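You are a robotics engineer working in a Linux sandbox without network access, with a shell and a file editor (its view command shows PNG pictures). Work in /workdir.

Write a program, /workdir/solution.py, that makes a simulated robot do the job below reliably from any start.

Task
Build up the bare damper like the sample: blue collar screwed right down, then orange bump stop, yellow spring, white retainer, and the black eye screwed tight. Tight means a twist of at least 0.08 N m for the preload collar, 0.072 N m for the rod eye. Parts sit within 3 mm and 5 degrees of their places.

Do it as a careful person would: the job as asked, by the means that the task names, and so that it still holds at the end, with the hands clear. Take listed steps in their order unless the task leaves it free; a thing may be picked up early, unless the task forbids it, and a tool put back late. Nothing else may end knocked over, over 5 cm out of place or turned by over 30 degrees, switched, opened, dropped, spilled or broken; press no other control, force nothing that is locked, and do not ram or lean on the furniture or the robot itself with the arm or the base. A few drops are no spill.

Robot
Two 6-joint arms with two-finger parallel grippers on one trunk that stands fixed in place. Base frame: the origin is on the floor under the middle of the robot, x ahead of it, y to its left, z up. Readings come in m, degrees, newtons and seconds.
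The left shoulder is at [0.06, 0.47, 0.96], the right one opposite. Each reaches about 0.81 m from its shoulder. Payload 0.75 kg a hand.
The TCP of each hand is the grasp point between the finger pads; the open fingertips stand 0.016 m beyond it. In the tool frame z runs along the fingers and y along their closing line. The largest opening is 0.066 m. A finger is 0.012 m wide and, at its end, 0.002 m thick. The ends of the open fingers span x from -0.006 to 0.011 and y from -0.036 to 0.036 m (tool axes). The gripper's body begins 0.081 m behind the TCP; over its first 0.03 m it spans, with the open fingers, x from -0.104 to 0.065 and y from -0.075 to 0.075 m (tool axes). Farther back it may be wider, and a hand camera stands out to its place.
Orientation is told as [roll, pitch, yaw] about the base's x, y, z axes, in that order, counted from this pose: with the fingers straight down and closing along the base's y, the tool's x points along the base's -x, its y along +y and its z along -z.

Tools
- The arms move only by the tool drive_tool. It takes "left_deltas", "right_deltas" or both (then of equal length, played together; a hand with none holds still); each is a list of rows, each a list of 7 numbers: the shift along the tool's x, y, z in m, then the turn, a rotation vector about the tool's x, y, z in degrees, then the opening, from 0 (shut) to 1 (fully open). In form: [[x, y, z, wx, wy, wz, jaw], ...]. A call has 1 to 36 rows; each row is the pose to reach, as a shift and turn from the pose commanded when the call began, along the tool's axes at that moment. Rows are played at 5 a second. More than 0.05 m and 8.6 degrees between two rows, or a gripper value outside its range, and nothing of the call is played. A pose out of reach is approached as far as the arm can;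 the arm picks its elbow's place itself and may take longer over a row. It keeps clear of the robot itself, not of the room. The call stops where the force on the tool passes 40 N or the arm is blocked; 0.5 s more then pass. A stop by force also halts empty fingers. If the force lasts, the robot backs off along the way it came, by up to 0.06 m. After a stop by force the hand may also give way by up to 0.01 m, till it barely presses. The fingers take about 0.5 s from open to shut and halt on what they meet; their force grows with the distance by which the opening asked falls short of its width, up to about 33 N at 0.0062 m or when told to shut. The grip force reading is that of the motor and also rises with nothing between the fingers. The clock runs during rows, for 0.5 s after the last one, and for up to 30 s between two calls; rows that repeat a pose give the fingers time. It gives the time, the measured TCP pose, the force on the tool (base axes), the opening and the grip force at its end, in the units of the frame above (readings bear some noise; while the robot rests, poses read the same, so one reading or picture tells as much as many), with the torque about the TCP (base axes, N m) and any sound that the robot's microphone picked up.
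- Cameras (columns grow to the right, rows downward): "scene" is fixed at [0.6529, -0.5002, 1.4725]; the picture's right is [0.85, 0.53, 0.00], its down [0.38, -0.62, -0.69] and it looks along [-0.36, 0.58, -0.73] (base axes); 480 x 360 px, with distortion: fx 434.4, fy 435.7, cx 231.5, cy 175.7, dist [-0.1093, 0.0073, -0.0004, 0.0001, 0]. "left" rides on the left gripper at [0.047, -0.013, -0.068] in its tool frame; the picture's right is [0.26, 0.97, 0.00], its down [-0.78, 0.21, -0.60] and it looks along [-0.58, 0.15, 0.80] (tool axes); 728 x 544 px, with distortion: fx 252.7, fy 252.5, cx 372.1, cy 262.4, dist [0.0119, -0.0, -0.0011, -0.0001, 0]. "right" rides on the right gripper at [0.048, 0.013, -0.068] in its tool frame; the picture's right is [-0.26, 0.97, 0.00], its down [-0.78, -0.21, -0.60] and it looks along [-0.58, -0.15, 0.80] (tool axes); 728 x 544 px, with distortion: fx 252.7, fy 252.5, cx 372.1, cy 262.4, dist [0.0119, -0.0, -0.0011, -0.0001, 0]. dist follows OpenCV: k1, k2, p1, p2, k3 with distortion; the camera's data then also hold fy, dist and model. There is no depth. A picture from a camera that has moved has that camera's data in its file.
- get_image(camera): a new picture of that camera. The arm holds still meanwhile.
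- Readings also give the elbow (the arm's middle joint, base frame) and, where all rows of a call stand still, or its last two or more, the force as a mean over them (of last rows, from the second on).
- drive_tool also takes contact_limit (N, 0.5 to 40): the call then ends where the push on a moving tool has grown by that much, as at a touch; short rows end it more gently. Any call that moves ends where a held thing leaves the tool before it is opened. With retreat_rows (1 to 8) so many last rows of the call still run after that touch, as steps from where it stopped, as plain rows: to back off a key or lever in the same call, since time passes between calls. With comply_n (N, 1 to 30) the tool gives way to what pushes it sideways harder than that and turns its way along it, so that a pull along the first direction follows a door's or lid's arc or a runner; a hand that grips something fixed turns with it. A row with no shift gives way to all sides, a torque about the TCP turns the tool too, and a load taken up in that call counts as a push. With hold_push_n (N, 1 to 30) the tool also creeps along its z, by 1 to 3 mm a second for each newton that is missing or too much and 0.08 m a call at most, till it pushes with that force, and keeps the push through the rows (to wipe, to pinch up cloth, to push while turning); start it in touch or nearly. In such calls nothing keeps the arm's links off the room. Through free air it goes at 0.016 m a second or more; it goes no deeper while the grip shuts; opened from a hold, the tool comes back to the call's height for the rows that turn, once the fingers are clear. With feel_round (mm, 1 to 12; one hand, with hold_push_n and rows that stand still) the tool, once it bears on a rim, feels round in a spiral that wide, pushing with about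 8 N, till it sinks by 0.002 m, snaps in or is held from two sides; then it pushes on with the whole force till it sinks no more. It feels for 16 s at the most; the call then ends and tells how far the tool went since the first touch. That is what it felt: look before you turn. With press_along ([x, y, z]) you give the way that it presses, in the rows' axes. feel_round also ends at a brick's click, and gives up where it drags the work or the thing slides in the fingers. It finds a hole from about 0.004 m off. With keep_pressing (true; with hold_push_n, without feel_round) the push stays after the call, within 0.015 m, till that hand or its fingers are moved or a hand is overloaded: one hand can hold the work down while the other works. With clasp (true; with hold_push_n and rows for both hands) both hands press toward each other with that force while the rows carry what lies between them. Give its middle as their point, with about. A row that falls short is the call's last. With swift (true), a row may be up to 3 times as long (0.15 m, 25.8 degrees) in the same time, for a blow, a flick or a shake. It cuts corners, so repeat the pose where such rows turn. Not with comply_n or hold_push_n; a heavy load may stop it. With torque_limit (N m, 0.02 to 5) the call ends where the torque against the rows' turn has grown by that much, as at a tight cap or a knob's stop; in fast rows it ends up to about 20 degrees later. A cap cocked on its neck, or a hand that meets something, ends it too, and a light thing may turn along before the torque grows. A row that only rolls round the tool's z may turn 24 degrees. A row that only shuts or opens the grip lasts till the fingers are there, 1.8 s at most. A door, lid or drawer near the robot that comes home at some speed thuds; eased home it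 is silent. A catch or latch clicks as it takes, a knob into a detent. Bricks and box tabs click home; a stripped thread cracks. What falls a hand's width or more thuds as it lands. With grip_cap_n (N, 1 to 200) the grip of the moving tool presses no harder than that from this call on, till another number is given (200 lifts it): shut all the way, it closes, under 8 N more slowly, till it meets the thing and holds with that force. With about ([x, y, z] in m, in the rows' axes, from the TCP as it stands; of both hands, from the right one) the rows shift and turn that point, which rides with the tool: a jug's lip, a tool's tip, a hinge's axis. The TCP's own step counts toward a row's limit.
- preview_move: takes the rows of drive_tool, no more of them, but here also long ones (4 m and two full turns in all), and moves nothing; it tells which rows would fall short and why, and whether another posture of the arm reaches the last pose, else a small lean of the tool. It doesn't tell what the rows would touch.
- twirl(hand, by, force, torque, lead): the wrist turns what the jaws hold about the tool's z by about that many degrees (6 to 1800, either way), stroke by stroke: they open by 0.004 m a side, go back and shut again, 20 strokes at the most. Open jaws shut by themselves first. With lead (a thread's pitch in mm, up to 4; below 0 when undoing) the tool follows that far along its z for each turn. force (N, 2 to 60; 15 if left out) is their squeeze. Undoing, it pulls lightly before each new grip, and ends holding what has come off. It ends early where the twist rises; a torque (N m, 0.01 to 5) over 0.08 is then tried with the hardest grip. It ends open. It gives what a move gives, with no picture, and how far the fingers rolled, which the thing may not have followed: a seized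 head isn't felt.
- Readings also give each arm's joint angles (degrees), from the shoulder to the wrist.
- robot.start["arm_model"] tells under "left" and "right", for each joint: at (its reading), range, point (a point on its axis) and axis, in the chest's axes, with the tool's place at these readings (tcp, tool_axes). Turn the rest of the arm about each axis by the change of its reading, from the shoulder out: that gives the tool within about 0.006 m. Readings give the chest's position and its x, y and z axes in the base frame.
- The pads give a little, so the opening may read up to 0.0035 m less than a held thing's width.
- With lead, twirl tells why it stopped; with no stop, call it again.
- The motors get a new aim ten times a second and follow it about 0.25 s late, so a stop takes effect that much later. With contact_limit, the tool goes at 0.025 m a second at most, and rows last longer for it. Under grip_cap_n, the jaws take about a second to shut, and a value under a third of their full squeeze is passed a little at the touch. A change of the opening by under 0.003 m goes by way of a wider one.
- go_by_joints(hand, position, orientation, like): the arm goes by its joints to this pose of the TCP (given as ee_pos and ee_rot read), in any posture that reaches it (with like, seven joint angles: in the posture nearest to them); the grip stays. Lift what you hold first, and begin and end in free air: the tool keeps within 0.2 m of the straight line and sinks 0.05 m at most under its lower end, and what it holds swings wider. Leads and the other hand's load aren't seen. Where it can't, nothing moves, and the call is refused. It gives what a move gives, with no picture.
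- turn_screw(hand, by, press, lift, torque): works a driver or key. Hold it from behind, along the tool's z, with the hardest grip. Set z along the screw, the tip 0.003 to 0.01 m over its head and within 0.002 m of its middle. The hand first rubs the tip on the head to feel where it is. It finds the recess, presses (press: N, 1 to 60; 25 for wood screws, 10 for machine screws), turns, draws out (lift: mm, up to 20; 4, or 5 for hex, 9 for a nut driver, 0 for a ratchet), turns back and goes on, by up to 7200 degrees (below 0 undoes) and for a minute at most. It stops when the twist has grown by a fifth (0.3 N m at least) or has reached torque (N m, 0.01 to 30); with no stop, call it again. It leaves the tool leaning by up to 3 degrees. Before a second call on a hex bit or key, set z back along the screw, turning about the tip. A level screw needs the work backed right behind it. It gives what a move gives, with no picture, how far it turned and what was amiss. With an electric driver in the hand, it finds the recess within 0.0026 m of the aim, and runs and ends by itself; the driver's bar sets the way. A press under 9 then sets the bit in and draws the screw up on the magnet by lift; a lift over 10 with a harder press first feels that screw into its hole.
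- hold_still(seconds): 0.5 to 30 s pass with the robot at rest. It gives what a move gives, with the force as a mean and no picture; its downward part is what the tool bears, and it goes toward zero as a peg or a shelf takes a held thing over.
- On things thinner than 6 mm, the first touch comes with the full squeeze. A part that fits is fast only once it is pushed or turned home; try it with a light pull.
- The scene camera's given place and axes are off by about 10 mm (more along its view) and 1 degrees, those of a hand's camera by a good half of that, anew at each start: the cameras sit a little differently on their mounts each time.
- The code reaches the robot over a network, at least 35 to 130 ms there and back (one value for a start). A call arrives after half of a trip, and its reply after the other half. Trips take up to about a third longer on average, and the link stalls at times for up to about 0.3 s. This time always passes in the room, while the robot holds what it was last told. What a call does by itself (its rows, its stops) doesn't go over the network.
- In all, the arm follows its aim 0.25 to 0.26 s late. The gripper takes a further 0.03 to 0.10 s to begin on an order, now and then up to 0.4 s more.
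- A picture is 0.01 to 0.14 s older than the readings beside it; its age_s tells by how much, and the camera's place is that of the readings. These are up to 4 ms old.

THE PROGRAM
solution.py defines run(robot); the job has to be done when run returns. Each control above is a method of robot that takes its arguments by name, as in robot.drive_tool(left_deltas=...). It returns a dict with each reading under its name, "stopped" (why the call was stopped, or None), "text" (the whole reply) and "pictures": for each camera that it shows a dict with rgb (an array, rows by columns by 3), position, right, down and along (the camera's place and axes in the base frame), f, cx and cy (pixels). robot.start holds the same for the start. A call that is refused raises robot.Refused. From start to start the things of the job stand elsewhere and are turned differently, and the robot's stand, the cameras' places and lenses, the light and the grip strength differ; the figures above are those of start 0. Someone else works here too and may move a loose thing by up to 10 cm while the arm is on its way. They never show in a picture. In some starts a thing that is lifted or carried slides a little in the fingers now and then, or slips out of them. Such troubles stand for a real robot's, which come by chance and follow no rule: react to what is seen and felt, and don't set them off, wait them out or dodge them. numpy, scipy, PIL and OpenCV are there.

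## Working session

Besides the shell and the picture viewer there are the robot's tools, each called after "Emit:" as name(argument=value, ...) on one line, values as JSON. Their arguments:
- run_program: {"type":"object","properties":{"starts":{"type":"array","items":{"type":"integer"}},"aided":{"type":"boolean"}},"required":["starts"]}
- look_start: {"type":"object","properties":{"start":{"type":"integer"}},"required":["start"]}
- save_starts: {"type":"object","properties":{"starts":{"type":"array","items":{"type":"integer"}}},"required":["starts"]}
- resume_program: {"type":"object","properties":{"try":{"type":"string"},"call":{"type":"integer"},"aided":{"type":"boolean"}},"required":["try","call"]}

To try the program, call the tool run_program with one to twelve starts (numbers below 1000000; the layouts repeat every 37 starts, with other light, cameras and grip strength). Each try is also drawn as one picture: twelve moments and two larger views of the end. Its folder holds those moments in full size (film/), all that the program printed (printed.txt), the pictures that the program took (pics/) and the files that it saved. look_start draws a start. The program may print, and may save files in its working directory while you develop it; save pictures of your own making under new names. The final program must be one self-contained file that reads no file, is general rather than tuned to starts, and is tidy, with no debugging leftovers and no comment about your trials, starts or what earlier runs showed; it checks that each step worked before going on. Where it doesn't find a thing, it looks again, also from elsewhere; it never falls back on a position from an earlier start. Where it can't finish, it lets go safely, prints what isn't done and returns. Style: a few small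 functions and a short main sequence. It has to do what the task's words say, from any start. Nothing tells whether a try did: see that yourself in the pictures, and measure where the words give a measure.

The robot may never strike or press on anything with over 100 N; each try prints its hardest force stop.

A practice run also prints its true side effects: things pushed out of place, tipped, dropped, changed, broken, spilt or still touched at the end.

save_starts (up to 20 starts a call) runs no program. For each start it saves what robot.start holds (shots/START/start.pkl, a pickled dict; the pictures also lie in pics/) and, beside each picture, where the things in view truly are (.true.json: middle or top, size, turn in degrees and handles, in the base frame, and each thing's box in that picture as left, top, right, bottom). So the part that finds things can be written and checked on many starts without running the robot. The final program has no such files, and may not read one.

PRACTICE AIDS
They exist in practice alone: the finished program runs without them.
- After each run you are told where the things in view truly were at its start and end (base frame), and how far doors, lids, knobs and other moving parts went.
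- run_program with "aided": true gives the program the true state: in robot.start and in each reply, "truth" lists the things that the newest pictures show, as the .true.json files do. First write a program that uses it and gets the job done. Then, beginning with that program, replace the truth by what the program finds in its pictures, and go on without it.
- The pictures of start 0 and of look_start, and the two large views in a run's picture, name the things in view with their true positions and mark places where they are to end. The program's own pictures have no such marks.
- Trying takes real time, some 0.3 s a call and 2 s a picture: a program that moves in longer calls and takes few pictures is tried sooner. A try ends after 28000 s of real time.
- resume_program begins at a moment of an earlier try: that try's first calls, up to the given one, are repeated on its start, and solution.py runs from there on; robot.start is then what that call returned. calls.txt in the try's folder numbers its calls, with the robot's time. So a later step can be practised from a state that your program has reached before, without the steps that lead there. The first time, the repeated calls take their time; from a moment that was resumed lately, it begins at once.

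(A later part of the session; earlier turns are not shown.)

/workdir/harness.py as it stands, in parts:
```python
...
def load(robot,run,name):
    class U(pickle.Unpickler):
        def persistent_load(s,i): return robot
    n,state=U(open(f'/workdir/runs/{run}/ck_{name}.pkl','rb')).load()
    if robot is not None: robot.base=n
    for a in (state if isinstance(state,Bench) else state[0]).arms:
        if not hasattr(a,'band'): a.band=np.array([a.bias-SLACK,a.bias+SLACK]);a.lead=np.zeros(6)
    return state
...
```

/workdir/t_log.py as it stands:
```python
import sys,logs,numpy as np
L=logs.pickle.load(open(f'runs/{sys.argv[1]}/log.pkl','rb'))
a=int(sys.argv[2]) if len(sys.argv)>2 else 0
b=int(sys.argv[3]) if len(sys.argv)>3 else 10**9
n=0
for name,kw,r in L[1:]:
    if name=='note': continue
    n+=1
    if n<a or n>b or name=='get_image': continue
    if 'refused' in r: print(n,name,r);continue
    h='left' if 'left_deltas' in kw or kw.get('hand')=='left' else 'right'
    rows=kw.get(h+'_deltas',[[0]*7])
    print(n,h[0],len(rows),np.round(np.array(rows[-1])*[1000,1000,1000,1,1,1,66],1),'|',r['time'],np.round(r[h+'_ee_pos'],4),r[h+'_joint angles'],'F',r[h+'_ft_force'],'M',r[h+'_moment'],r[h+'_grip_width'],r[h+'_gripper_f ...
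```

```bash
cd /workdir; cat runs/025_start4/dbg.txt | cut -c1-170 | grep -v stroke | tail -60; tail -32 runs/025_start10/dbg.txt | cut -c1-200
```

```text
  grip [-0.2 -0.1 -0.3  7.1 -0.1 -2.8] 0.0155
  in hand [-0.3 -0.3 -0.7 -0.6 -9.8  0.3] across 0.7 along -0.4 E[ 5.1  1.6 -1.2] t0/0 E[ 5.4  1.8 -0.4] t0/1
  in hand [-1.   0.5  0.2  1.1  3.8 -0.5] across 1.0 along 0.5 E[ 6.2  2.3 -1.4] t1/1 E[ 6.5  3.4 -1.2] t1/0
  peck [0. 0.] [  0.4   0.4 137.2] [ -0.7   0.5 130.5]
  down [-0.5  0.3 91.5] T[435 -90 848] y106 t0
  seen -1.0 T[435 -90 844] y103 t0
yellow spring plan 0.0 right 25 58 [-30. 120.]
  place 0.98 E[4.3 2.5 1.2] t0/0
  place 0.9 E[4.2 2.4 1.2] t0/0
  place 0.89 E[4.3 2.6 0.6] t0/0
  grip [ -0.5  -0.1   0.3  -2.4 -15.    7.8] 0.028
  in hand [-4.6 -0.2  0.1 -5.2 14.   2.5] across 4.5 along 0.7 E[3.3 2.1 0.1] t0/0 E[6.2 5.8 1.9] t0/1
  in hand [ 4.1 -0.6  0.8  1.   1.4 -0.5] across 4.2 along 0.0 E[8.7 5.8 2.4] t1/0 E[ 6.7  3.1 -0. ] t1/1
  in hand [ -0.4   0.   -0.7   2.3 -11.   -1.1] across 0.5 along -0.6 E[ 6.5  3.1 -0.3] t1/0 E[6.2 3.  0.4] t1/0
  peck [0. 0.] [  1.   -0.5 106.1] [-0.9 -0.2 97.4]
  in hand [ 0.8  0.6 -2.7 -7.4 23.7  3.6] across 0.5 along -2.8 E[ 7.   3.  -0.8] t1/0 E[6.1 2.6 1.2] t1/2
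  down [ 0.4  0.6 46.8] T[435 -90 834] y73 t2
  seen 0.0 T[434 -91 833] y73 t0
white retainer plan 0.0 right 25 41 [-30. 120.]
  place 1.0 E[5.8 2.5 1.3] t0/0
  place 1.0 E[ 6.3  3.  -0.6] t0/0
  place 0.59 E[ 6.4  3.1 -0.9] t0/0
  grip [  0.6   1.    0.7   4.4 -13.3  -8.6] 0.0316
  in hand [-0.2  0.3  0.4 10.  -2.9 -4.5] across 0.3 along 0.4 E[ 6.6  3.  -1.5] t0/0 E[ 6.6  3.5 -1.8] t0/1
  in hand [ 0.6 -0.2 -0.4  2.2 -2.1 -1. ] across 0.4 along -0.6 E[ 6.2  3.5 -1.2] t1/1 E[ 5.8  2.9 -1. ] t1/1
  peck [0. 0.] [  0.2  -0.  137.6] [ -1.    0.2 128.6]
  down [  0.2   0.5 118.8] T[435 -90 874] y132 t1
  twist [ -0.4   0.3 114.3] [-10.4, -8.0, 1.8] T[435 -90 870] y162 t1 T[436 -90 833] y82 t0
  twist [  0.7   0.1 114.5] [-11.3, -12.4, 4.2] T[435 -90 870] y102 t1 T[435 -91 833] y72 t0
  seen 0.3 T[435 -90 870] y102 t0
black rod eye plan 0.33 right 25 -5 [-30. 120.]
  place 0.98 E[7.3 3.9 0.1] t0/0
  place 0.96 E[ 7.8  3.9 -1.1] t0/0
  place 0.92 E[ 7.9  3.9 -1.4] t0/0
  grip [  0.7   0.3   0.8   2.9 -12.4  -5.2] 0.013
  in hand [ 0.2  0.7  0.   1.   3.7 -0.4] across 0.7 along -0.1 E[ 8.   2.8 -0.9] t0/0 E[ 7.9  3.5 -1. ] t0/0
  in hand [ 9.1 -3.5 -3.  -1.  -3.2  0.5] across 8.3 along -6.0 E[ 5.5  3.9 -1.2] t1/1 E[ 1.3 -5.4 -2. ] t1/1
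  peck [0. 0.] [  0.8   0.  136.9] [  0.3   0.2 131.1]
  peck [0. 0.] [  0.8   0.  136.9] [  0.2   0.2 129.2]
  down [  0.6  -1.1 124.9] T[441 -82 891] y-7 t1
The black rod eye: it is not in the fingers.
!! call 269 black rod eye: it is not in the fingers hand z0.9053 T[543 145 757] y52 t89
  stock black rod eye 0.26 E[  38. -107.    8.] t89/0
black rod eye plan 0.0 right 25 None [-30. 120.]
The black rod eye: it is not in the fingers.
!! call 312 black rod eye: it is not in the fingers hand z0.8962 T[543 145 757] y52 t89
  stock black rod eye 0.27 E[  36. -107.    8.] t89/0
black rod eye plan 0.0 right 25 None [-30. 120.]
The black rod eye: it is not in the fingers.
!! call 355 black rod eye: it is not in the fingers hand z0.8969 T[543 145 757] y52 t89
  stock black rod eye 0.23 E[  38. -141.    8.] t89/0
black rod eye plan 0.0 right 25 None [-30. 120.]
The black rod eye: it is not in the fingers.
!! call 398 black rod eye: it is not in the fingers hand z0.8973 T[543 145 757] y52 t89
  stock black rod eye 0.27 E[  36. -107.    8.] t89/0
black rod eye plan 0.0 right 25 None [-30. 120.]
The black rod eye: it is not in the fingers.
!! call 441 black rod eye: it is not in the fingers hand z0.8982 T[543 145 757] y52 t89
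  stock black rod eye 0.21 E[ 44. -57.   8.] t89/0
Stopped: the black rod eye could not be put on. Not done: black rod eye.
Stopped: row 2 steps farther than a row can; nothing moved. Not done: white retainer, black rod eye.
Traceback (most recent call last):
  File "/workdir/harness.py", line 41, in run
    try: f(robot)
         ~^^^^^^^
  File "/workdir/src/80_job.py", line 194, in run
    bench.withdraw(arm)
    ~~~~~~~~~~~~~~^^^^^
  File "/workdir/src/80_job.py", line 103, in withdraw
    arm.move(arm.drawn_in(pose(rise * UP) @ arm.tool), pace=0.015, free=False)
    ~~~~~~~~^^^^^^^^^^^^^^^^^^^^^^^^^^^^^^^^^^^^^^^^^^^^^^^^^^^^^^^^^^^^^^^^^^
  File "/workdir/src/20_arm.py", line 144, in move
    return self.follow([self.drawn_in(T) for T in poses[:-1]] + poses[-1:], **options)
           ~~~~~~~~~~~^^^^^^^^^^^^^^^^^^^^^^^^^^^^^^^^^^^^^^^^^^^^^^^^^^^^^^^^^^^^^^^^
  File "/workdir/src/20_arm.py", line 132, in follow
    if self.drive(rows[i:i + 36], jaw, **options)["stopped"]:
       ~~~~~~~~~~^^^^^^^^^^^^^^^^^^^^^^^^^^^^^^^^
  File "/workdir/harness.py", line 56, in drive
    r=_drive(s,aims,*a,**k)
  File "/workdir/src/20_arm.py", line 103, in drive
    self.read(self.robot.drive_tool(**{self.name + "_deltas": rows.tolist()}, **options))
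              ~~~~~~~~~~~~~~~~~~~~~^^^^^^^^^^^^^^^^^^^^^^^^^^^^^^^^^^^^^^^^^^^^^^^^^^^^^
  File "/workdir/rec.py", line 13, in g
    try: r=f(**kw)
           ~^^^^^^
Refused: row 3 steps farther than a row can; nothing moved
```

```bash
cd /workdir; for s in 0 6 7 8 11 12; do echo == $s; grep -E "plan|firm|extra|twist|seen|down|!!|The " runs/025_start$s/dbg.txt | cut -c1-150; done
```

```text
== 0
blue collar plan 0.87 right 25 59 [ -7. 103.]
  down [ 0.3  0.3 39.9] T[477  -4 795] y-73 t0
  firm 0.33 50  T[477  -4 792] y-73 t0
  extra 50  T[477  -4 792] y-73 t0
  extra 49  T[477  -4 792] y-73 t0
  seen -0.3 T[477  -4 791] y-73 t0
orange bump stop plan 0.29 right 25 63 [ -7. 103.]
  down [  3.    2.5 115.4] T[478  -3 874] y-86 t0
  seen 0.0 T[478  -3 874] y-86 t0
yellow spring plan 0.55 left 25 -47 [-89.  -9.]
  down [ 0.2 -0.9 50.4] T[478  -5 834] y-109 t3
  seen -1.0 T[477  -4 833] y-109 t0
white retainer plan 0.29 right 25 35 [ -7. 103.]
  down [  2.2   0.6 116.4] T[477  -4 874] y-86 t1
  twist [  1.3   1.  115. ] [-11.3, -10.1, 0.0] T[477  -4 873] y-57 t1 T[477  -4 833] y-109 t0
  twist [  2.7  -0.1 112.2] [-9.2, -14.5, -0.2] T[477  -4 870] y-117 t1 T[477  -4 833] y-109 t0
  seen -0.3 T[477  -4 869] y-117 t0
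black rod eye plan 0.87 right 25 50 [ -7. 103.]
  down [  0.7   0.4 127.6] T[477  -4 893] y9 t0
  firm 0.25 50  T[477  -4 889] y-33 t0
  extra 8 torque T[477  -4 889] y-37 t0
  extra 9 torque T[477  -4 889] y-38 t0
  seen -0.8 T[477  -4 889] y-38 t0
The damper is built up.
== 6
blue collar plan 3.49 right 5 27 [-37. 113.]
The blue collar: it is not where it was.
!! call 42 blue collar: it is not where it was hand z0.791 T[ 571 -102  754] y-165 t0
blue collar plan 2.46 right 15 -9 [-37. 113.]
  down [ 0.4 -0.4 41. ] T[ 485 -140  795] y-116 t0
  firm 4.25 50  T[ 485 -140  795] y-135 t0
  extra 49  T[ 485 -140  795] y176 t0
  extra 49  T[ 485 -140  795] y125 t0
  seen 3.5 T[ 485 -140  795] y125 t0
  down [-0.2 -0.6 36.4] T[ 485 -140  795] y126 t0
  firm 2.11 50  T[ 485 -140  793] y79 t0
  extra 50  T[ 485 -140  793] y31 t0
  extra 50  T[ 485 -140  793] y-20 t0
  seen 1.3 T[ 485 -140  793] y-20 t0
orange bump stop plan 0.0 right 25 54 [-37. 113.]
  down [ 0.2 -0.  87.7] T[ 485 -140  844] y-126 t0
  seen -0.8 T[ 485 -140  844] y-126 t0
yellow spring plan 0.0 right 25 50 [-37. 113.]
  down [ 0.8  1.6 49.7] T[ 486 -139  835] y97 t4
  seen 1.3 T[ 484 -140  834] y97 t0
white retainer plan 0.17 right 25 15 [-37. 113.]
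  down [  0.    0.7 120.6] T[ 485 -140  875] y112 t1
  twist [  0.    0.5 120.6] [-15.4, -11.3, 8.8] T[ 485 -140  875] y141 t2 T[ 484 -140  834] y127 t0
  twist [ -0.1   1.4 120.5] [-18.0, -14.8, 10.8] T[ 485 -140  875] y81 t1 T[ 484 -140  834] y67 t0
  twist [  0.3   0.6 120.3] [-17.4, -13.3, 11.0] T[ 485 -140  875] y141 t3 T[ 484 -140  834] y127 t0
  twist [  0.2   1.  120.4] [-17.7, -13.7, 12.3] T[ 485 -140  875] y82 t3 T[ 484 -140  834] y68 t0
  twist [  0.5   1.  120.2] [-17.9, -13.9, 12.9] T[ 485 -140  875] y141 t4 T[ 484 -140  834] y126 t0
  twist [  0.4   1.4 120.3] [-17.8, -14.2, 12.1] T[ 485 -140  875] y81 t4 T[ 484 -140  834] y67 t0
  twist [  0.3   1.3 119.8] [-19.5, -14.9, 13.9] T[ 485 -140  875] y140 t6 T[ 485 -140  834] y126 t0
  twist [  0.6   1.6 119.9] [-18.9, -15.4, 13.9] T[ 485 -140  875] y80 t6 T[ 485 -140  834] y67 t0
  twist [  0.7   2.5 115.6] [-13.9, -10.2, 10.5] T[ 485 -140  871] y138 t2 T[ 485 -140  834] y121 t0
  twist [  1.3   1.2 115.8] [-7.7, -7.3, 2.6] T[ 485 -140  871] y79 t2 T[ 486 -140  834] y79 t0
  seen 0.8 T[ 485 -140  871] y79 t0
black rod eye plan 0.17 right 25 52 [-37. 113.]
  down [ -0.1   0.9 127.6] T[ 485 -140  893] y-174 t0
  firm 0.34 41 torque T[ 485 -140  889] y-161 t0
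  extra 16 torque T[ 485 -140  889] y-174 t0
  extra 20 torque T[ 485 -140  889] y-174 t0
  seen 0.5 T[ 485 -140  889] y-174 t0
The damper is built up.
== 7
blue collar plan 2.68 left 25 -70 [-126.   24.]
  down [ 0.5 -0.4 42.4] T[434  10 798] y-159 t0
  firm 0.37 20 torque T[435  10 792] y-84 t0
  extra 2 torque T[435  10 792] y-83 t0
  extra 48 torque T[435  10 791] y-85 t0
  seen -0.3 T[435  10 791] y-85 t0
orange bump stop plan 0.0 left 25 -55 [-126.   24.]
  down [ 0.4  0.1 90. ] T[435  10 847] y144 t0
  seen -0.8 T[435  10 844] y144 t0
yellow spring plan 0.12 left 25 -37 [-116.   14.]
  down [ 0.3 -1.2 49.1] T[436   9 833] y160 t1
  seen 0.3 T[436   9 833] y160 t0
white retainer plan 4.23 right 45 14 [-23. 127.]
  down [  1.8   1.7 119. ] T[435  10 875] y-8 t2
  twist [  0.5   2.1 116.8] [-4.9, -2.4, 3.9] T[435  10 873] y22 t1 T[435   9 833] y160 t0
  twist [  2.1   1.5 114.5] [-1.1, -7.5, 2.8] T[435  10 870] y-37 t2 T[434  10 833] y154 t0
  twist [  0.8   2.9 114.8] [-2.8, -1.7, 3.1] T[435  10 870] y22 t1 T[435   9 833] y156 t0
  seen 0.0 T[435  10 870] y22 t0
black rod eye plan 0.08 left 25 -64 [-121.   19.]
  down [  0.5  -0.4 131. ] T[437  12 899] y34 t1
  firm -0.13 49  T[435  10 889] y-26 t0
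  extra 11 torque T[435  10 889] y-31 t0
  extra 10 torque T[435  10 889] y-32 t0
  seen -1.3 T[435  10 889] y-32 t0
The damper is built up.
== 8
blue collar plan 0.33 left 25 -12 [-126.   24.]
  down [-0.1  0.8 41.2] T[435  10 795] y89 t0
  firm 0.36 7 torque T[435  10 792] y95 t0
  extra 8 torque T[435  10 792] y89 t0
  extra 1 torque T[435  10 792] y89 t0
  seen -0.5 T[435  10 791] y89 t0
orange bump stop plan 1.0 left 25 -151 [-126.   24.]
The orange bump stop: the hand met something.
!! call 159 orange bump stop: the hand met something hand z0.7648 T[294  52 756] y118 t0
orange bump stop plan 1.0 left 25 -151 [-126.   24.]
  down [ 0.6  0.3 88.7] T[435  10 846] y-142 t1
  seen -0.3 T[435  10 844] y-138 t0
yellow spring plan 0.12 left 25 -33 [-116.   14.]
  down [-0.1 -1.  45.7] T[435   9 833] y-168 t0
  seen 0.0 T[435   9 833] y-168 t0
white retainer plan 0.12 right 25 51 [-13. 117.]
  down [  0.7   0.7 119.2] T[435  10 874] y147 t1
  twist [  0.5   0.7 116.5] [-10.3, -8.7, -0.3] T[435  10 873] y173 t4 T[435  10 833] y-165 t0
  twist [  1.5   0.8 116.7] [-8.6, -10.9, 0.5] T[435  10 873] y113 t4 T[435  10 833] y-165 t0
  twist [  0.5   0.7 114.2] [-9.8, -8.3, 0.2] T[435  10 870] y173 t2 T[435  10 833] y-164 t0
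  twist [  1.4   0.8 114.6] [-6.7, -10.6, 0.5] T[435  10 870] y113 t2 T[435   9 833] y-168 t0
  seen -0.3 T[435  10 870] y112 t0
black rod eye plan 0.17 left 25 -80 [-126.   24.]
  down [ -0.5   0.3 127.8] T[435  10 893] y97 t0
  firm -0.05 20 torque T[435  10 889] y53 t0
  extra 21 torque T[435  10 889] y52 t0
  extra 50  T[435  10 889] y48 t0
  seen -1.0 T[435  10 889] y48 t0
The damper is built up.
== 11
blue collar plan 0.87 left 25 -44 [-102.    8.]
  down [-0.4 -0.  41. ] T[485  10 795] y77 t0
  firm 0.33 20 torque T[485  10 792] y79 t0
  extra 22 torque T[485  10 792] y79 t0
The blue collar: it is not in the fingers.
!! call 135 blue collar: it is not in the fingers hand z0.8168 T[485  10 791] y79 t0
blue collar plan 0.87 left 25 None [-102.    8.]
  down [ 0.4 -0.4 33.7] T[485  10 792] y79 t0
  firm 4.16 19 torque T[485  10 792] y80 t0
  extra 20 torque T[485  10 792] y79 t0
  extra 20 torque T[485  10 792] y79 t0
  seen -0.3 T[485  10 792] y79 t0
orange bump stop plan 0.29 left 25 -53 [-102.    8.]
  down [ 0.  -0.3 87.5] T[485  10 844] y123 t0
  seen -0.5 T[485  10 844] y123 t0
yellow spring plan 0.55 left 25 -37 [-87.  -7.]
  down [ 0.3 -0.9 48.8] T[486   9 836] y129 t0
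  seen 0.8 T[486   9 833] y129 t0
white retainer plan 0.64 right 25 40 [14. 84.]
The white retainer: it is not where it was.
!! call 289 white retainer: it is not where it was hand z0.798 T[ 414 -112  754] y57 t0
white retainer plan 0.64 right 25 45 [14. 84.]
  down [ -0.1   1.  120.2] T[485  10 874] y60 t1
  twist [ -0.3   0.9 118. ] [-19.6, -18.3, 2.6] T[485  10 872] y89 t1 T[486   9 833] y129 t1
  twist [  0.4   0.4 114.8] [-12.0, -15.7, -0.2] T[485  10 869] y29 t0 T[486  10 833] y112 t0
  twist [ -0.4   1.1 115.1] [-16.9, -16.5, 0.0] T[485  10 869] y89 t0 T[486  10 833] y114 t0
  seen 0.3 T[485  10 869] y89 t0
black rod eye plan 0.87 left 25 -57 [-102.    8.]
  down [  0.2  -0.  127.6] T[485  10 893] y-122 t0
== 12
blue collar plan 1.64 right 25 70 [-20. 110.]
  down [ 0.3 -0.3 40.7] T[485 -40 795] y37 t0
  firm 0.29 11 torque T[485 -40 792] y37 t0
  extra 12 torque T[485 -40 792] y37 t0
  extra 13 torque T[485 -40 792] y37 t0
  seen 0.0 T[485 -40 792] y38 t0
orange bump stop plan 1.41 left 25 -78 [-60. -40.]
  down [ 0.  -0.8 93.7] T[485 -40 851] y131 t0
  seen -0.8 T[485 -40 844] y129 t0
yellow spring plan 0.29 right 25 62 [-10. 100.]
  down [ 1.4  0.7 47.3] T[486 -39 834] y179 t4
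  seen -0.3 T[485 -41 833] y179 t0
white retainer plan 1.8 right 25 -7 [-20. 110.]
  down [  0.1  -0.2 119.6] T[485 -40 874] y-95 t1
  twist [  0.2   0.2 119.6] [-11.8, -9.2, 4.6] T[485 -40 874] y-68 t1 T[485 -41 833] y179 t0
  twist [  0.4  -0.5 114.9] [-9.7, -12.7, 1.1] T[485 -40 870] y-128 t0 T[485 -40 833] y172 t0
  twist [ -0.1   0.2 114.7] [-10.5, -9.1, 2.1] T[485 -40 869] y-69 t0 T[485 -40 833] y177 t0
  seen 0.0 T[485 -40 870] y-69 t0
black rod eye plan 0.35 right 25 46 [-20. 110.]
  down [ -0.6  -0.5 128.1] T[485 -40 893] y-82 t0
  firm 0.27 45 torque T[485 -40 889] y-113 t0
  extra 51  T[485 -40 889] y-135 t0
  extra 51  T[485 -40 889] y-137 t0
  seen -0.8 T[485 -40 889] y-137 t0
The damper is built up.
```

```bash
cd /workdir; for s in 0 6 7 8 12; do echo == $s; grep -E "plan|stroke|firm|extra" runs/025_start$s/dbg.txt | grep -B4 -A2 -E "firm" | grep -v plan| cut -c1-110; done; echo; head -32 runs/025_start6/dbg.txt | tail -22 | cut -c1-150
```

```text
== 0
  stroke 12 [ 0.6 -0.5 34.7] 110 0.0328  T[477  -4 792] y33 t0
  stroke 13 [ 0.3 -0.2 34.2] 110 0.0326  T[477  -4 792] y-70 t0
  stroke 14 [ 0.  -0.5 34.6] 2 0.0327 torque T[477  -4 792] y-73 t0
  stroke 15 [ 0.6 -2.2 35.2] 0 0.0325 torque T[477  -4 792] y-73 t0
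  firm 0.33 50  T[477  -4 792] y-73 t0
  extra 50  T[477  -4 792] y-73 t0
  extra 49  T[477  -4 792] y-73 t0
--
  stroke 11 [  2.4  -0.8 126.8] 110 0.013  T[477  -4 889] y-141 t0
  stroke 12 [  0.3  -0.3 123.4] 110 0.0134  T[477  -4 889] y108 t0
  stroke 13 [  1.6   0.1 125.9] 76 0.0127 torque T[477  -4 889] y28 t0
  stroke 14 [  1.    1.1 123.5] 24 0.0133 torque T[477  -4 889] y3 t0
  firm 0.25 50  T[477  -4 889] y-33 t0
  extra 8 torque T[477  -4 889] y-37 t0
  extra 9 torque T[477  -4 889] y-38 t0
== 6
  stroke 1 [  8.2 -20.8  39.5] 3 0.0001 torque T[ 485 -140  797] y-77 t2
  stroke 2 [-0.2  0.9 38.4] 15 0.032 torque T[ 485 -140  796] y-85 t0
  firm 4.25 50  T[ 485 -140  795] y-135 t0
  extra 49  T[ 485 -140  795] y176 t0
  extra 49  T[ 485 -140  795] y125 t0
--
  stroke 6 [ 0.2  0.1 37.6] 60 0.0328  T[ 485 -140  793] y-121 t0
  stroke 7 [-0.6 -1.1 36.2] 60 0.0325  T[ 485 -140  793] y175 t0
  stroke 8 [-0.2  0.3 37.2] 24 0.0322 torque T[ 485 -140  793] y150 t0
  stroke 9 [ 0.2 -0.6 36.1] 20 0.0328 torque T[ 485 -140  793] y129 t0
  firm 2.11 50  T[ 485 -140  793] y79 t0
  extra 50  T[ 485 -140  793] y31 t0
  extra 50  T[ 485 -140  793] y-20 t0
--
  stroke 11 [ -0.6   0.2 123.6] 60 0.0133  T[ 485 -140  889] y-27 t0
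  stroke 12 [ -0.2   0.9 123.3] 60 0.0128  T[ 485 -140  889] y-86 t0
  stroke 13 [ -0.3  -0.8 124.7] 16 0.0133 torque T[ 485 -140  889] y-102 t0
  stroke 14 [ -0.3  -0.2 125.4] 18 0.0131 torque T[ 485 -140  889] y-122 t0
  firm 0.34 41 torque T[ 485 -140  889] y-161 t0
  extra 16 torque T[ 485 -140  889] y-174 t0
  extra 20 torque T[ 485 -140  889] y-174 t0
== 7
  stroke 8 [-0.2 -0.2 36.2] 150 0.0324  T[435  10 792] y144 t0
  stroke 9 [ 0.3  0.4 33.6] 150 0.0322  T[435  10 792] y-6 t0
  stroke 10 [-0.4  0.8 34.6] 61 0.0324 torque T[435  10 792] y-68 t0
  stroke 11 [-0.7  0.4 33.6] 4 0.0323 torque T[435  10 792] y-72 t0
  firm 0.37 20 torque T[435  10 792] y-84 t0
  extra 2 torque T[435  10 792] y-83 t0
  extra 48 torque T[435  10 791] y-85 t0
--
  stroke 10 [ -1.3  -0.9 125.2] 140 0.0129  T[435  10 889] y159 t0
  stroke 11 [ -0.8   0.  123.5] 140 0.0128  T[435  10 889] y17 t0
  stroke 12 [ -0.4   0.5 124.6] 3 0.0128 torque T[435  10 889] y15 t0
  stroke 13 [ -0.5   0.4 123.5] 14 0.0128 torque T[435  10 889] y5 t0
  firm -0.13 49  T[435  10 889] y-26 t0
  extra 11 torque T[435  10 889] y-31 t0
  extra 10 torque T[435  10 889] y-32 t0
== 8
  stroke 8 [ 0.6  0.8 35.3] 150 0.0322  T[435  10 792] y-36 t0
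  stroke 9 [ 0.6  0.4 34.8] 150 0.0323  T[435  10 792] y173 t0
  stroke 10 [-0.2  0.8 34.6] 68 0.0323 torque T[435  10 792] y105 t0
  stroke 11 [-0.2  0.7 34.1] 2 0.033 torque T[435  10 792] y102 t0
  firm 0.36 7 torque T[435  10 792] y95 t0
  extra 8 torque T[435  10 792] y89 t0
  extra 1 torque T[435  10 792] y89 t0
--
  stroke 9 [ -0.   -0.1 125.4] 150 0.0138  T[435  10 889] y-155 t0
  stroke 10 [ -0.    0.  123.8] 149 0.0129  T[435  10 889] y58 t0
  stroke 11 [ -1.4   0.5 121.5] 18 0.013 torque T[435  10 889] y54 t0
  stroke 12 [ -1.6   0.2 124.1] 15 0.0131 torque T[435  10 889] y54 t0
  firm -0.05 20 torque T[435  10 889] y53 t0
  extra 21 torque T[435  10 889] y52 t0
  extra 50  T[435  10 889] y48 t0
== 12
  stroke 10 [ 0.6 -0.8 36. ] 130 0.0331  T[485 -40 792] y177 t0
  stroke 11 [ 1.3 -1.1 34. ] 130 0.0321  T[485 -40 792] y43 t0
  stroke 12 [-0.4  0.2 34.9] 13 0.0322 torque T[485 -40 792] y37 t0
  stroke 13 [-1.   0.9 36.6] 1 0.0327 torque T[485 -40 792] y41 t0
  firm 0.29 11 torque T[485 -40 792] y37 t0
  extra 12 torque T[485 -40 792] y37 t0
  extra 13 torque T[485 -40 792] y37 t0
--
  stroke 9 [  0.6  -1.  124.9] 130 0.0127  T[485 -40 890] y161 t0
  stroke 10 [  1.1  -1.1 124.9] 130 0.0131  T[485 -40 889] y29 t0
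  stroke 11 [  1.6  -0.5 124.8] 102 0.0126 torque T[485 -40 889] y-81 t0
  stroke 12 [ -0.9   0.9 124.6] 12 0.0128 torque T[485 -40 889] y-84 t0
  firm 0.27 45 torque T[485 -40 889] y-113 t0
  extra 51  T[485 -40 889] y-135 t0
  extra 51  T[485 -40 889] y-137 t0

!! call 42 blue collar: it is not where it was hand z0.791 T[ 571 -102  754] y-165 t0
  stock blue collar 0.95 E[-4.   1.   0.4] t0/0
  stock orange bump stop 1.0 E[-2.  1.  0.] t0/0
  stock yellow spring 0.83 E[-2.  0.  0.] t0/0
  stock white retainer 1.0 E[-2.   1.   0.5] t0/0
  stock black rod eye 0.83 E[-1.  1.  0.] t0/0
blue collar plan 2.46 right 15 -9 [-37. 113.]
  place 1.0 E[-2.  -0.1  1.8] t0/0
  place 1.0 E[-2.  -0.1  1.7] t0/0
  place 1.0 E[-1.9 -0.2  1.5] t0/0
  grip [ 0.8  1.1  1.1  7.   0.8 -2. ] 0.0325
  in hand [ 0.6 -0.7 -0.4  3.8  7.9 -1. ] across 0.8 along -0.6 E[-1.6  0.7  0.5] t3/2 E[-2.4  0.2  0.7] t3/3
  in hand [-0.3  0.6  0.3  7.9  2.2 -2.1] across 0.7 along 0.3 E[-1.8  0.9  0.8] t1/1 E[-1.9  1.6  0.7] t1/1
  in hand [-0.6  0.1 -0.   5.6  1.2 -1.5] across 0.5 along 0.2 E[-1.5  0.3  1. ] t1/1 E[-1.1  0.7  1.1] t1/1
  peck [0. 0.] [ 1.2 -0.3 91.5] [-0.6  0.2 82.3]
  down [ 0.4 -0.4 41. ] T[ 485 -140  795] y-116 t0
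  stroke 1 [  8.2 -20.8  39.5] 3 0.0001 torque T[ 485 -140  797] y-77 t2
  stroke 2 [-0.2  0.9 38.4] 15 0.032 torque T[ 485 -140  796] y-85 t0
  firm 4.25 50  T[ 485 -140  795] y-135 t0
  extra 49  T[ 485 -140  795] y176 t0
  extra 49  T[ 485 -140  795] y125 t0
  seen 3.5 T[ 485 -140  795] y125 t0
```

```bash
cd /workdir; python t_log.py 025_start10 196 210 | cut -c1-260; grep -B12 Stopped runs/025_start10/dbg.txt | cut -c1-150; echo; python t_log.py 025_start8 150 160 | cut -c1-260;  echo; python t_log.py 025_start11 126 136 | cut -c1-260
```

```text
196 r 3 [12.1 -0.2 -0.8 -0.   1.4  0.1 49.2] | 397.3 [ 0.344 -0.322  0.775] [26.8, 13.8, 0.0, 143.3, 42.9, 1.7, -46.0] F [0.5, 0.8, -0.3] M [-0.05, -0.18, -0.03] 0.049 0.1  
198 r 3 [-5.4  1.7  7.1 -0.1 -0.  -0.3 49.2] | 398.6 [ 0.345 -0.321  0.769] [27.0, 15.5, 0.0, 142.4, 43.6, 1.7, -46.5] F [-4.6, -3.3, 2.8] M [0.03, 0.09, 0.0] 0.049 0.2  
199 r 3 [ 8.6  0.8 -0.5 -0.1  1.  -0.1 49.2] | 399.8 [ 0.342 -0.322  0.767] [27.0, 15.5, 0.0, 142.8, 46.4, 1.6, -49.5] F [2.4, -1.0, 0.5] M [0.04, 0.09, 0.05] 0.049 0.0  
200 r 3 [-8.1  0.2  0.4 -0.  -0.9 -0.1 49.2] | 401.0 [ 0.343 -0.32   0.768] [27.1, 15.6, 0.0, 142.5, 46.2, 1.6, -49.1] F [-4.8, -2.6, 3.1] M [0.01, 0.07, 0.02] 0.049 0.1  
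201 r 2 [ 0. -0.  0.  0. -0.  0.  0.] | 402.1 [ 0.344 -0.32   0.768] [27.1, 15.6, 0.0, 142.5, 45.4, 1.6, -48.8] F [-3.9, -2.3, 2.6] M [-0.06, -0.07, -0.05] 0.0313 22.1  
202 r 9 [ -7.8  -7.1 -51.2   1.9   4.1  -0.5   0. ] | 404.9 [ 0.335 -0.334  0.81 ] [27.0, 5.6, 0.0, 141.1, -3.3, 17.9, -0.5] F [0.0, -1.1, -6.9] M [0.14, -0.19, -0.02] 0.0313 21.9  
204 drive_tool {'refused': 'row 2 steps farther than a row can; nothing moved'}
205 r 2 [ 0.  -0.   0.  -0.  -0.   0.  47.3] | 406.3 [ 0.335 -0.334  0.81 ] [27.0, 5.5, 0.0, 141.0, -3.0, 17.9, -1.1] F [2.0, 1.1, -6.3] M [-0.05, 0.07, 0.01] 0.0471 0.1  
206 drive_tool {'refused': 'row 3 steps farther than a row can; nothing moved'}
  in hand [ 4.8 -0.  11.4 -0.1 -3.2  0.1] across 5.9 along 10.9 E[ 1.6  1.5 13.6] t1/0 E[1.9 1.8 1.2] t1/0
  in hand [-0.1 -0.3  0.7  1.1 -4.6 -0.5] across 0.2 along 0.8 E[2.3 2.1 1.3] t1/0 E[2.6 2.1 0.7] t1/0
  peck [0. 0.] [  0.8  -0.5 103.9] [-0.5 -0.4 95.9]
  in hand [  0.2   0.    2.6   4.  -29.9  -1.8] across 0.4 along 2.6 E[1.7 1.6 1.8] t1/0 E[ 1.4  1.6 -0.7] t1/1
  down [-0.   1.9 48.2] T[ 435 -139  834] y-102 t1
  seen -1.5 T[ 434 -139  833] y-102 t0
white retainer plan 0.04 right 25 27 [-34. 116.]
  place 1.0 E[2.2 2.2 0.7] t0/0
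  place 1.0 E[ 2.4  2.3 -0.1] t0/0
  place 0.72 E[ 2.6  2.4 -0.4] t0/0
  grip [ -0.4  -0.3   0.4  26.5 -53.9 -11.9] 0.0313
  in hand [  0.3   0.5  -1.    4.9 -15.8  -1.9] across 0.4 along -1.1 E[ 2.1  1.5 -0.8] t4/5 E[1.3 1.6 0.1] t4/4
Stopped: row 2 steps farther than a row can; nothing moved. Not done: white retainer, black rod eye.

150 l 4 [ 1.7 -0.   2.6  0.   0.3 -0.   0. ] | 319.7 [0.433 0.004 0.898] [51.3, 35.1, 0.0, 73.4, 0.2, 44.5, -1.6] F [-4.2, 4.3, 3.7] M [-0.14, -0.01, 0.01] 0.0154 22.9  
151 l 4 [ 1.7 -0.   2.6  0.   0.3 -0.   0. ] | 321.0 [0.433 0.004 0.897] [51.3, 35.2, 0.0, 73.4, 0.1, 44.4, -1.4] F [-2.9, 2.7, 8.0] M [0.14, 0.16, 0.02] 0.0153 23.2  
152 l 7 [-16.9   0.3 -39.1  -0.   -3.2   0.2   0. ] | 323.0 [0.433 0.005 0.895] [51.2, 35.3, 0.0, 73.6, 0.2, 44.4, -1.6] F [19.0, -23.7, -11.9] M [-0.36, -0.26, 0.02] 0.0147 22.6  
153 l 3 [ 0.9 -2.5 -0.1  0.1  0.1  0.2  0. ] | 324.2 [0.433 0.006 0.896] [51.2, 35.1, 0.0, 73.7, 0.2, 44.4, -2.0] F [22.8, -26.7, -11.6] M [-0.1, -0.12, 0.01] 0.0147 22.5  
154 l 3 [-4.5 -0.7 -8.4 -0.  -0.9  0.1  0. ] | 325.2 [0.433 0.006 0.896] [51.2, 35.1, 0.0, 73.8, 0.2, 44.2, -1.8] F [2.1, -2.0, -1.2] M [0.13, 0.03, 0.0] 0.0147 23.1 stopped in row 3 (left hand): the force on the tool passed its limit at 40 N (the readings are
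155 l 3 [-34.6   0.4 -68.5   0.1  -2.8   0.4   0. ] | 326.5 [0.431 0.007 0.954] [51.3, 31.1, 0.0, 69.5, 0.3, 51.8, -2.2] F [1.6, 0.6, -6.1] M [-0.15, -0.12, 0.02] 0.0147 23.1  
156 l 22 [122.4 -86.2 -20.7  45.6   1.8  88.9   0. ] | 331.5 [0.295 0.048 0.936] [51.0, 28.8, 0.0, 76.1, 24.8, 79.5, -107.7] F [-4.7, 6.1, -0.4] M [-0.1, -0.22, 0.09] 0.0147 22.6  
157 l 12 [ 67.8 -10.  150.1   0.3   0.1  -0.8   0. ] | 334.5 [0.294 0.05  0.774] [51.1, 42.8, 0.0, 85.0, 28.7, 58.9, -118.5] F [1.7, -0.7, 2.3] M [0.14, 0.1, -0.1] 0.0147 23.4  
158 l 9 [ 6.3  4.1 12.1 -0.5  0.2  0.1  0. ] | 336.9 [0.294 0.049 0.765] [51.1, 44.2, 0.0, 84.4, 29.0, 58.4, -118.9] F [-9.4, 16.0, 15.6] M [-0.02, -0.05, 0.09] 0.0146 23.0  
159 l 2 [-0.  0.  0. -0. -0.  0. 30.] | 338.4 [0.293 0.05  0.765] [51.1, 44.2, 0.0, 84.4, 28.8, 59.0, -118.9] F [-7.0, 13.6, 17.6] M [0.22, 0.2, -0.14] 0.0269 0.0  
160 l 18 [ -86.5    6.  -186.3   -1.6   -0.3    1.4   30. ] | 342.6 [0.291 0.048 0.942] [51.3, 28.4, 0.0, 75.5, 25.0, 80.9, -107.5] F [0.8, -1.2, -5.4] M [-0.19, -0.06, 0.09] 0.0299 0.2  

126 l 2 [ 0.  0.  0. -0.  0. -0.  0.] | 278.8 [0.48  0.007 0.805] [54.6, 60.1, 0.0, 43.7, -24.3, 65.9, 68.2] F [-13.0, 18.4, 2.2] M [-0.2, -0.1, -0.11] 0.0333 23.0  
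127 l 17 [-19.3   0.3 -28.1  22.6  -3.3  44.3   0. ] | 282.1 [0.478 0.009 0.806] [52.4, 52.4, 0.0, 58.8, -19.1, 50.2, 45.9] F [-6.9, 10.7, -4.5] M [-0.17, -0.1, -0.1] 0.0322 22.8 stopped in row 9 (left hand): the torque grew by the amount asked; the commanded 
128 l 2 [-0.   0.   0.   0.   0.   0.  47.4] | 283.3 [0.479 0.01  0.806] [52.4, 52.4, 0.0, 58.8, -19.4, 50.2, 46.7] F [0.5, -1.8, -0.6] M [0.07, 0.11, 0.02] 0.0472 0.1  
129 l 3 [  3.   -0.5  10.4 -10.3   0.2 -19.1  47.4] | 284.5 [0.482 0.008 0.802] [54.5, 60.5, 0.0, 43.5, -24.4, 65.6, 68.1] F [-11.2, 16.1, 0.9] M [-0.16, -0.06, -0.05] 0.0472 0.0  
130 l 3 [-16.6  -2.3 -32.4   2.   -1.3  -0.9  47.4] | 285.8 [0.48  0.012 0.814] [54.5, 58.3, 0.0, 45.8, -24.8, 65.6, 68.7] F [13.8, -17.8, -3.7] M [0.11, 0.13, 0.11] 0.0472 0.0  
131 l 3 [16.5  2.1 27.3 -1.7  1.1  1.  47.4] | 287.0 [0.479 0.008 0.808] [54.8, 59.5, 0.0, 44.7, -24.9, 65.5, 69.2] F [-7.0, 10.0, 2.4] M [0.14, 0.15, 0.09] 0.0472 0.1  
132 l 3 [-1.   3.   5.5 -0.4  0.2 -0.2 47.4] | 288.2 [0.482 0.009 0.803] [54.6, 60.4, 0.0, 43.8, -24.9, 65.7, 68.8] F [-7.0, 10.5, 1.2] M [-0.07, -0.07, -0.11] 0.0472 0.0  
133 l 3 [ -7.5  -3.7 -20.1   1.3  -0.8  -0.3  47.4] | 289.4 [0.479 0.007 0.804] [54.9, 60.4, 0.0, 43.6, -24.9, 66.2, 68.9] F [5.0, -7.1, -3.4] M [-0.22, -0.01, -0.06] 0.0472 0.1  
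134 l 3 [-8.9 -4.  -5.9  1.1 -0.8 -0.8 47.4] | 290.6 [0.484 0.003 0.815] [54.8, 60.3, 0.0, 41.8, -24.7, 66.6, 68.5] F [-5.8, 6.7, -3.1] M [-0.1, -0.11, -0.06] 0.0472 0.1  
135 l 2 [ 0.  0.  0. -0.  0.  0.  0.] | 291.9 [0.488 0.009 0.817] [54.3, 60.1, 0.0, 41.9, -25.2, 67.2, 68.5] F [1.6, -0.6, 0.5] M [0.34, 0.03, 0.12] 0.0211 22.6  
136 l 2 [ 0.   0.   0.  -0.   0.   0.  37.1] | 293.1 [0.487 0.004 0.817] [54.5, 60.1, 0.0, 41.9, -24.9, 66.3, 68.6] F [2.8, -2.3, -2.4] M [-0.04, 0.0, -0.01] 0.0371 0.0  
```

```bash
cd /workdir; cat > t_band.py <<'EOF'
import sys,logs,numpy as np
L=logs.pickle.load(open(f'runs/{sys.argv[1]}/log.pkl','rb'))
a,b=int(sys.argv[2]),int(sys.argv[3]);n=0
np.set_printoptions(precision=2,suppress=True,linewidth=220)
for name,kw,r in L[1:]:
    if name!='note':
        n+=1;last=r;lkw=kw
        if name=='get_image' and a<=n<=b: print(n,'image')
        continue
    if a<=n<=b:
        _,h,a0,aims,q0,q,band=r;D=np.degrees
        print(n,h[0],len(aims),'daim',D(aims[-1]-a0),'dq',D(q-q0),'aim-q',D(aims[-1]-q)[:3],'band',D(band[:,1]),D(band[:,2]),'z',last[h+'_ee_pos'][2],'F',np.array(last[h+'_ft_force']).round(),last[h+'_grip_width'],(last['stopped'] or '')[:18])
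EOF
python t_band.py 025_start8 138 157; grep -A14 "bump stop plan" runs/025_start8/dbg.txt | head -16 | cut -c1-150; echo; python t_band.py 025_start11 112 136
```

```text
138 l 2 daim [0. 0. 0. 0. 0. 0.] dq [ 0.13 -0.   -0.05 -0.1  -0.06  0.2 ] aim-q [-0.13  0.98 -0.15] band [-2.82  0.97] [-0.27  0.63] z 0.7652 F [-4.  7.  3.] 0.015 
139 l 9 daim [ 0.12 -7.27 -0.22 -1.35  3.24  2.42] dq [ 0.15 -4.89 -0.18 -1.4   2.93  2.6 ] aim-q [-0.15 -1.41 -0.18] band [-1.41  0.97] [-0.23  0.63] z 0.8067 F [ 1.  0. -6.] 0.015 
140 image
141 l 7 daim [  0.04 -10.37  -8.47  -3.03  16.83   8.99] dq [  0.16 -10.32  -8.37  -3.09  16.79   9.1 ] aim-q [-0.27 -1.46 -0.28] band [-1.46  0.97] [-0.25  0.63] z 0.9346 F [ 1. -0. -5.] 0.0155 
142 l 22 daim [ -0.33   5.71  -5.23 -23.57 -27.97 104.66] dq [ -0.64   3.1   -4.78 -23.62 -27.55 104.3 ] aim-q [ 0.05  1.15 -0.73] band [-1.46  1.15] [-0.44  0.63] z 0.9384 F [-8. 10. -1.] 0.0155 
143 l 5 daim [ 0.19  1.29  3.19  0.26 -4.   -0.06] dq [ 0.3   1.42  2.19 -0.   -3.42  0.5 ] aim-q [-0.06  1.03  0.27] band [-1.46  1.03] [-0.44  0.49] z 0.9146 F [ 2. -2.  5.] 0.0155 
144 l 5 daim [-0.18  0.41  0.71  0.13 -1.52 -0.38] dq [-0.01  0.64  0.33 -0.1  -1.29  0.1 ] aim-q [-0.23  0.8   0.65] band [-1.46  0.8 ] [-0.44  0.55] z 0.9079 F [ 1. -1.  4.] 0.0155 
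145 image
146 l 3 daim [ 0.21  0.63 -1.47  0.    0.    0.  ] dq [ 0.09  0.46 -0.52 -0.   -0.1  -0.2 ] aim-q [-0.11  0.97 -0.31] band [-1.46  0.97] [-0.39  0.55] z 0.9067 F [-7. 10.  1.] 0.0155 
147 l 3 daim [-0.33  0.    1.11  0.    0.    0.  ] dq [-0.    0.06  0.61 -0.   -0.41  0.  ] aim-q [-0.43  0.91  0.2 ] band [-1.46  0.97] [-0.39  0.41] z 0.9027 F [ 1. -2.  2.] 0.0155 
148 l 3 daim [-0.04  0.   -0.68  0.    0.    0.  ] dq [-0.16  0.04 -0.36  0.51  0.27 -0.4 ] aim-q [-0.31  0.86 -0.13] band [-1.46  0.97] [-0.28  0.41] z 0.9042 F [-9.  9. -1.] 0.0155 
149 l 4 daim [0.   1.01 0.19 0.   0.   0.  ] dq [-0.03  0.65  0.01 -0.01 -0.41 -0.2 ] aim-q [-0.28  1.22  0.05] band [-1.46  0.97] [-0.28  0.41] z 0.898 F [-1.  1.  4.] 0.0155 
150 l 4 daim [0.   0.29 0.   0.   0.   0.  ] dq [-0.01  0.02  0.04 -0.   -0.08  0.3 ] aim-q [-0.27  1.49  0.01] band [-1.46  0.97] [-0.28  0.41] z 0.8977 F [-4.  4.  4.] 0.0154 
151 l 4 daim [0.   0.29 0.   0.   0.   0.  ] dq [ 0.03  0.06 -0.   -0.09 -0.09  0.2 ] aim-q [-0.3   1.72  0.02] band [-1.46  0.97] [-0.28  0.41] z 0.8972 F [-3.  3.  8.] 0.0153 
152 l 7 daim [-0.04 -4.78  0.9   0.19  0.67 -0.31] dq [-0.08  0.11  0.18  0.1  -0.02 -0.2 ] aim-q [-0.26 -3.17  0.73] band [-1.46  0.97] [-0.28  0.41] z 0.8949 F [ 19. -24. -12.] 0.0147 
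153 l 3 daim [ 0.23 -0.1   0.21  0.    0.    0.  ] dq [-0.03 -0.18  0.13 -0.01  0.02 -0.4 ] aim-q [ 0.01 -3.09  0.82] band [-3.09  0.97] [-0.28  0.57] z 0.8959 F [ 23. -27. -12.] 0.0147 
155 l 3 daim [-0.02 -5.54 -4.65  0.2   7.43 -0.47] dq [ 0.09 -3.94 -4.26  0.1   7.61 -0.4 ] aim-q [-0.11 -1.6  -0.39] band [-1.6   0.97] [-0.33  0.57] z 0.9535 F [ 2.  1. -6.] 0.0147 
156 l 22 daim [  -0.05    0.25    6.68   24.67   28.1  -105.64] dq [  -0.24   -2.34    6.52   24.53   27.65 -105.5 ] aim-q [ 0.08  0.99 -0.24] band [-1.6   0.99] [-0.33  0.57] z 0.9359 F [-5.  6. -0.] 0.0147 
157 l 12 daim [  0.12  14.15   9.38   3.92 -20.85 -10.45] dq [  0.06  14.04   8.97   3.87 -20.57 -10.8 ] aim-q [0.14 1.1  0.17] band [-1.6  1.1] [-0.33  0.41] z 0.7738 F [ 2. -1.  2.] 0.0147 
orange bump stop plan 1.0 left 25 -151 [-126.   24.]
  place 1.0 E[-0.6  1.1 -0. ] t0/0
  place 1.0 E[-1.1  0.6 -1.1] t0/0
  place 1.0 E[-1.1  0.6 -1.2] t0/0
  grip [ 0.2  1.2  0.3 -0.4  0.2  5.1] 0.015
  in hand [-1.7  1.1 -5.5 -6.  14.2  2.9] across 4.1 along -4.1 E[-2.2  1.3 -6.8] t6/1 E[-1.3  0.8 -1.1] t6/2
  in hand [-0.   0.1 -0.4  0.7  2.5 -0.3] across 0.2 along -0.4 E[ 0.6  1.3 -1.4] t8/1 E[ 0.6  1.5 -1. ] t8/1
  peck [0. 0.] [  0.9  -0.3 138.8] [  1.4   0.1 132.6]
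  peck [0. 0.] [  0.9  -0.3 138.8] [  1.5   0.1 132.3]
  peck [0. 0.] [  0.9  -0.3 138.8] [  1.7   0.1 131.8]
The orange bump stop: the hand met something.
!! call 159 orange bump stop: the hand met something hand z0.7648 T[294  52 756] y118 t0
  stock orange bump stop 1.0 E[-2.  1.  0.] t0/0
  stock yellow spring 0.76 E[-4. -1.  0.] t0/0
  stock white retainer 1.0 E[-1.   2.   0.5] t0/0
--

112 l 3 daim [ 0.06 -3.17  0.99  0.    0.    0.  ] dq [ 0.01 -0.1  -0.09  0.1   0.5  -0.1 ] aim-q [ 0.2  -2.95  1.36] band [-2.95  0.12] [-0.13  0.99] z 0.8051 F [ 6. -8. -4.] 0.0473 
113 l 2 daim [0. 0. 0. 0. 0. 0.] dq [ 0.05 -0.05 -0.03  0.08 -0.01  0.  ] aim-q [ 0.16 -2.9   1.39] band [-2.95  0.12] [-0.13  0.99] z 0.8057 F [ 5. -6. -5.] 0.033 
114 l 15 daim [ -14.42    2.68   -0.55   48.7    -0.52 -140.81] dq [ -14.07   -0.95    2.13   48.12   -1.9  -139.  ] aim-q [-0.19  0.73 -1.29] band [-2.95  0.12] [-0.13  0.99] z 0.8041 F [-11.   9.  -1.] 0.0321 stopped in row 15 
115 l 2 daim [0. 0. 0. 0. 0. 0.] dq [ 0.   -0.01  0.28  0.   -0.22  0.  ] aim-q [-0.    0.01 -0.28] band [-2.95  0.12] [-0.13  0.99] z 0.8027 F [-5.  4. -1.] 0.0478 
116 l 16 daim [ 14.29   0.7   -1.45 -48.33   0.69 139.61] dq [ 14.19  -0.1   -1.67 -48.31   1.03 139.4 ] aim-q [ 0.1   0.81 -0.06] band [-2.95  0.81] [-0.1   0.99] z 0.8138 F [-11.  16.   1.] 0.0478 
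117 l 3 daim [-0.43  0.43  1.61  0.    0.    0.  ] dq [-0.1   0.51  0.46 -0.3   0.25  0.4 ] aim-q [-0.23  0.73  1.09] band [-2.95  0.73] [-0.1   1.03] z 0.8058 F [ 1. -3.  4.] 0.0478 
118 l 2 daim [0. 0. 0. 0. 0. 0.] dq [ 0.09 -0.06  0.14 -0.1  -0.33  0.1 ] aim-q [-0.33  0.78  0.95] band [-2.95  0.73] [-0.1   1.03] z 0.8059 F [-5.  8.  1.] 0.0333 
119 l 10 daim [ -7.82 -13.42  19.81  28.34 -24.97 -78.83] dq [-0.17 -1.2   2.3   0.31 -2.01 -1.2 ] aim-q [ -7.98 -11.44  18.47] band [-2.95  0.73] [-0.1   1.03] z 0.8062 F [-8. 13. -5.] 0.0333 stopped in row 3 (
120 l 2 daim [0. 0. 0. 0. 0. 0.] dq [ 0.02  0.09 -0.2   0.    0.31  0.1 ] aim-q [-0.02 -0.09  0.2 ] band [-2.95  0.73] [-0.1   1.03] z 0.8062 F [-4.  6. -1.] 0.0469 
121 l 1 daim [ 0.22  2.15 -2.93  0.53  2.13  0.68] dq [ 0.13  1.28 -2.47 -0.01  1.99  1.  ] aim-q [ 0.08  0.79 -0.25] band [-2.95  0.79] [-0.16  1.03] z 0.8057 F [-11.  17.   2.] 0.0469 
122 l 2 daim [0. 0. 0. 0. 0. 0.] dq [ 0.02  0.4  -0.83  0.    0.77  0.3 ] aim-q [0.06 0.39 0.57] band [-2.95  0.79] [-0.16  1.03] z 0.8058 F [-11.  16.   2.] 0.0329 
123 l 17 daim [ -6.59 -14.29  22.23  20.36 -25.4  -62.41] dq [ -2.08  -7.56  14.7    4.5  -15.28 -21.  ] aim-q [-4.45 -6.34  8.11] band [-2.95  0.79] [-0.16  1.03] z 0.8071 F [-7. 10. -5.] 0.0324 stopped in row 9 (
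124 l 2 daim [0. 0. 0. 0. 0. 0.] dq [-0.01  0.01 -0.01 -0.3   0.09  0.7 ] aim-q [ 0.01 -0.01  0.01] band [-2.95  0.79] [-0.16  1.03] z 0.8072 F [-0. -1. -0.] 0.0472 
125 l 3 daim [  2.11   8.04 -14.18  -4.37  14.39  20.09] dq [  2.05   6.83 -13.18  -3.99  13.8   19.5 ] aim-q [ 0.07  1.2  -0.99] band [-2.95  1.2 ] [-0.49  1.03] z 0.8053 F [-11.  16.   2.] 0.0472 
126 l 2 daim [0. 0. 0. 0. 0. 0.] dq [-0.01  0.43 -0.9   0.1   0.88  0.1 ] aim-q [ 0.08  0.77 -0.08] band [-2.95  1.2 ] [-0.49  1.03] z 0.8053 F [-13.  18.   2.] 0.0333 
127 l 17 daim [ -6.55 -14.33  22.29  20.75 -25.5  -62.21] dq [ -2.24  -7.73  15.1    5.19 -15.69 -22.3 ] aim-q [-4.24 -5.84  7.11] band [-2.95  1.2 ] [-0.49  1.03] z 0.806 F [-7. 11. -4.] 0.0322 stopped in row 9 (
128 l 2 daim [0. 0. 0. 0. 0. 0.] dq [-0.02 -0.02  0.   -0.3   0.01  0.8 ] aim-q [ 0.02  0.02 -0.  ] band [-2.95  1.2 ] [-0.49  1.03] z 0.8064 F [ 0. -2. -1.] 0.0472 
129 l 3 daim [  2.3    8.9  -15.51  -5.45  15.61  22.09] dq [  2.09   8.13 -15.26  -5.    15.43  21.4 ] aim-q [ 0.23  0.79 -0.25] band [-2.95  0.79] [-0.4   1.03] z 0.8023 F [-11.  16.   1.] 0.0472 
130 l 3 daim [ 0.05 -4.24  1.68  0.    0.    0.  ] dq [ 0.06 -2.23  2.25 -0.39 -0.04  0.6 ] aim-q [ 0.21 -1.22 -0.83] band [-1.22  0.79] [-0.57  0.29] z 0.8139 F [ 14. -18.  -4.] 0.0472 
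131 l 3 daim [ 0.13  3.72 -1.47  0.    0.    0.  ] dq [ 0.3   1.17 -1.07 -0.1  -0.05  0.5 ] aim-q [ 0.05  1.33 -1.22] band [-1.22  1.33] [-0.83  0.29] z 0.8076 F [-7. 10.  2.] 0.0472 
132 l 3 daim [-0.41  0.52 -0.21  0.    0.    0.  ] dq [-0.19  0.92 -0.94 -0.    0.15 -0.4 ] aim-q [-0.17  0.93 -0.49] band [-1.22  0.93] [-0.7   0.29] z 0.803 F [-7. 10.  1.] 0.0472 
133 l 3 daim [ 0.33 -2.46  0.94  0.    0.    0.  ] dq [ 0.26 -0.01 -0.22 -0.01  0.49  0.1 ] aim-q [-0.1  -1.52  0.67] band [-1.52  0.93] [-0.7   0.44] z 0.8042 F [ 5. -7. -3.] 0.0472 
134 l 3 daim [-0.25  0.   -1.55  0.    0.    0.  ] dq [-0.1  -0.06 -1.75  0.21  0.43 -0.4 ] aim-q [-0.24 -1.46  0.87] band [-1.52  0.93] [-0.07  0.61] z 0.8145 F [-6.  7. -3.] 0.0472 
135 l 2 daim [0. 0. 0. 0. 0. 0.] dq [-0.45 -0.23  0.08 -0.49  0.59 -0.  ] aim-q [ 0.21 -1.24  0.78] band [-1.52  0.93] [-0.07  0.61] z 0.8168 F [ 2. -1.  0.] 0.0211 
136 l 2 daim [0. 0. 0. 0. 0. 0.] dq [ 0.19 -0.   -0.03  0.29 -0.93  0.1 ] aim-q [ 0.02 -1.24  0.81] band [-1.52  0.93] [-0.07  0.61] z 0.8171 F [ 3. -2. -2.] 0.0371 
```

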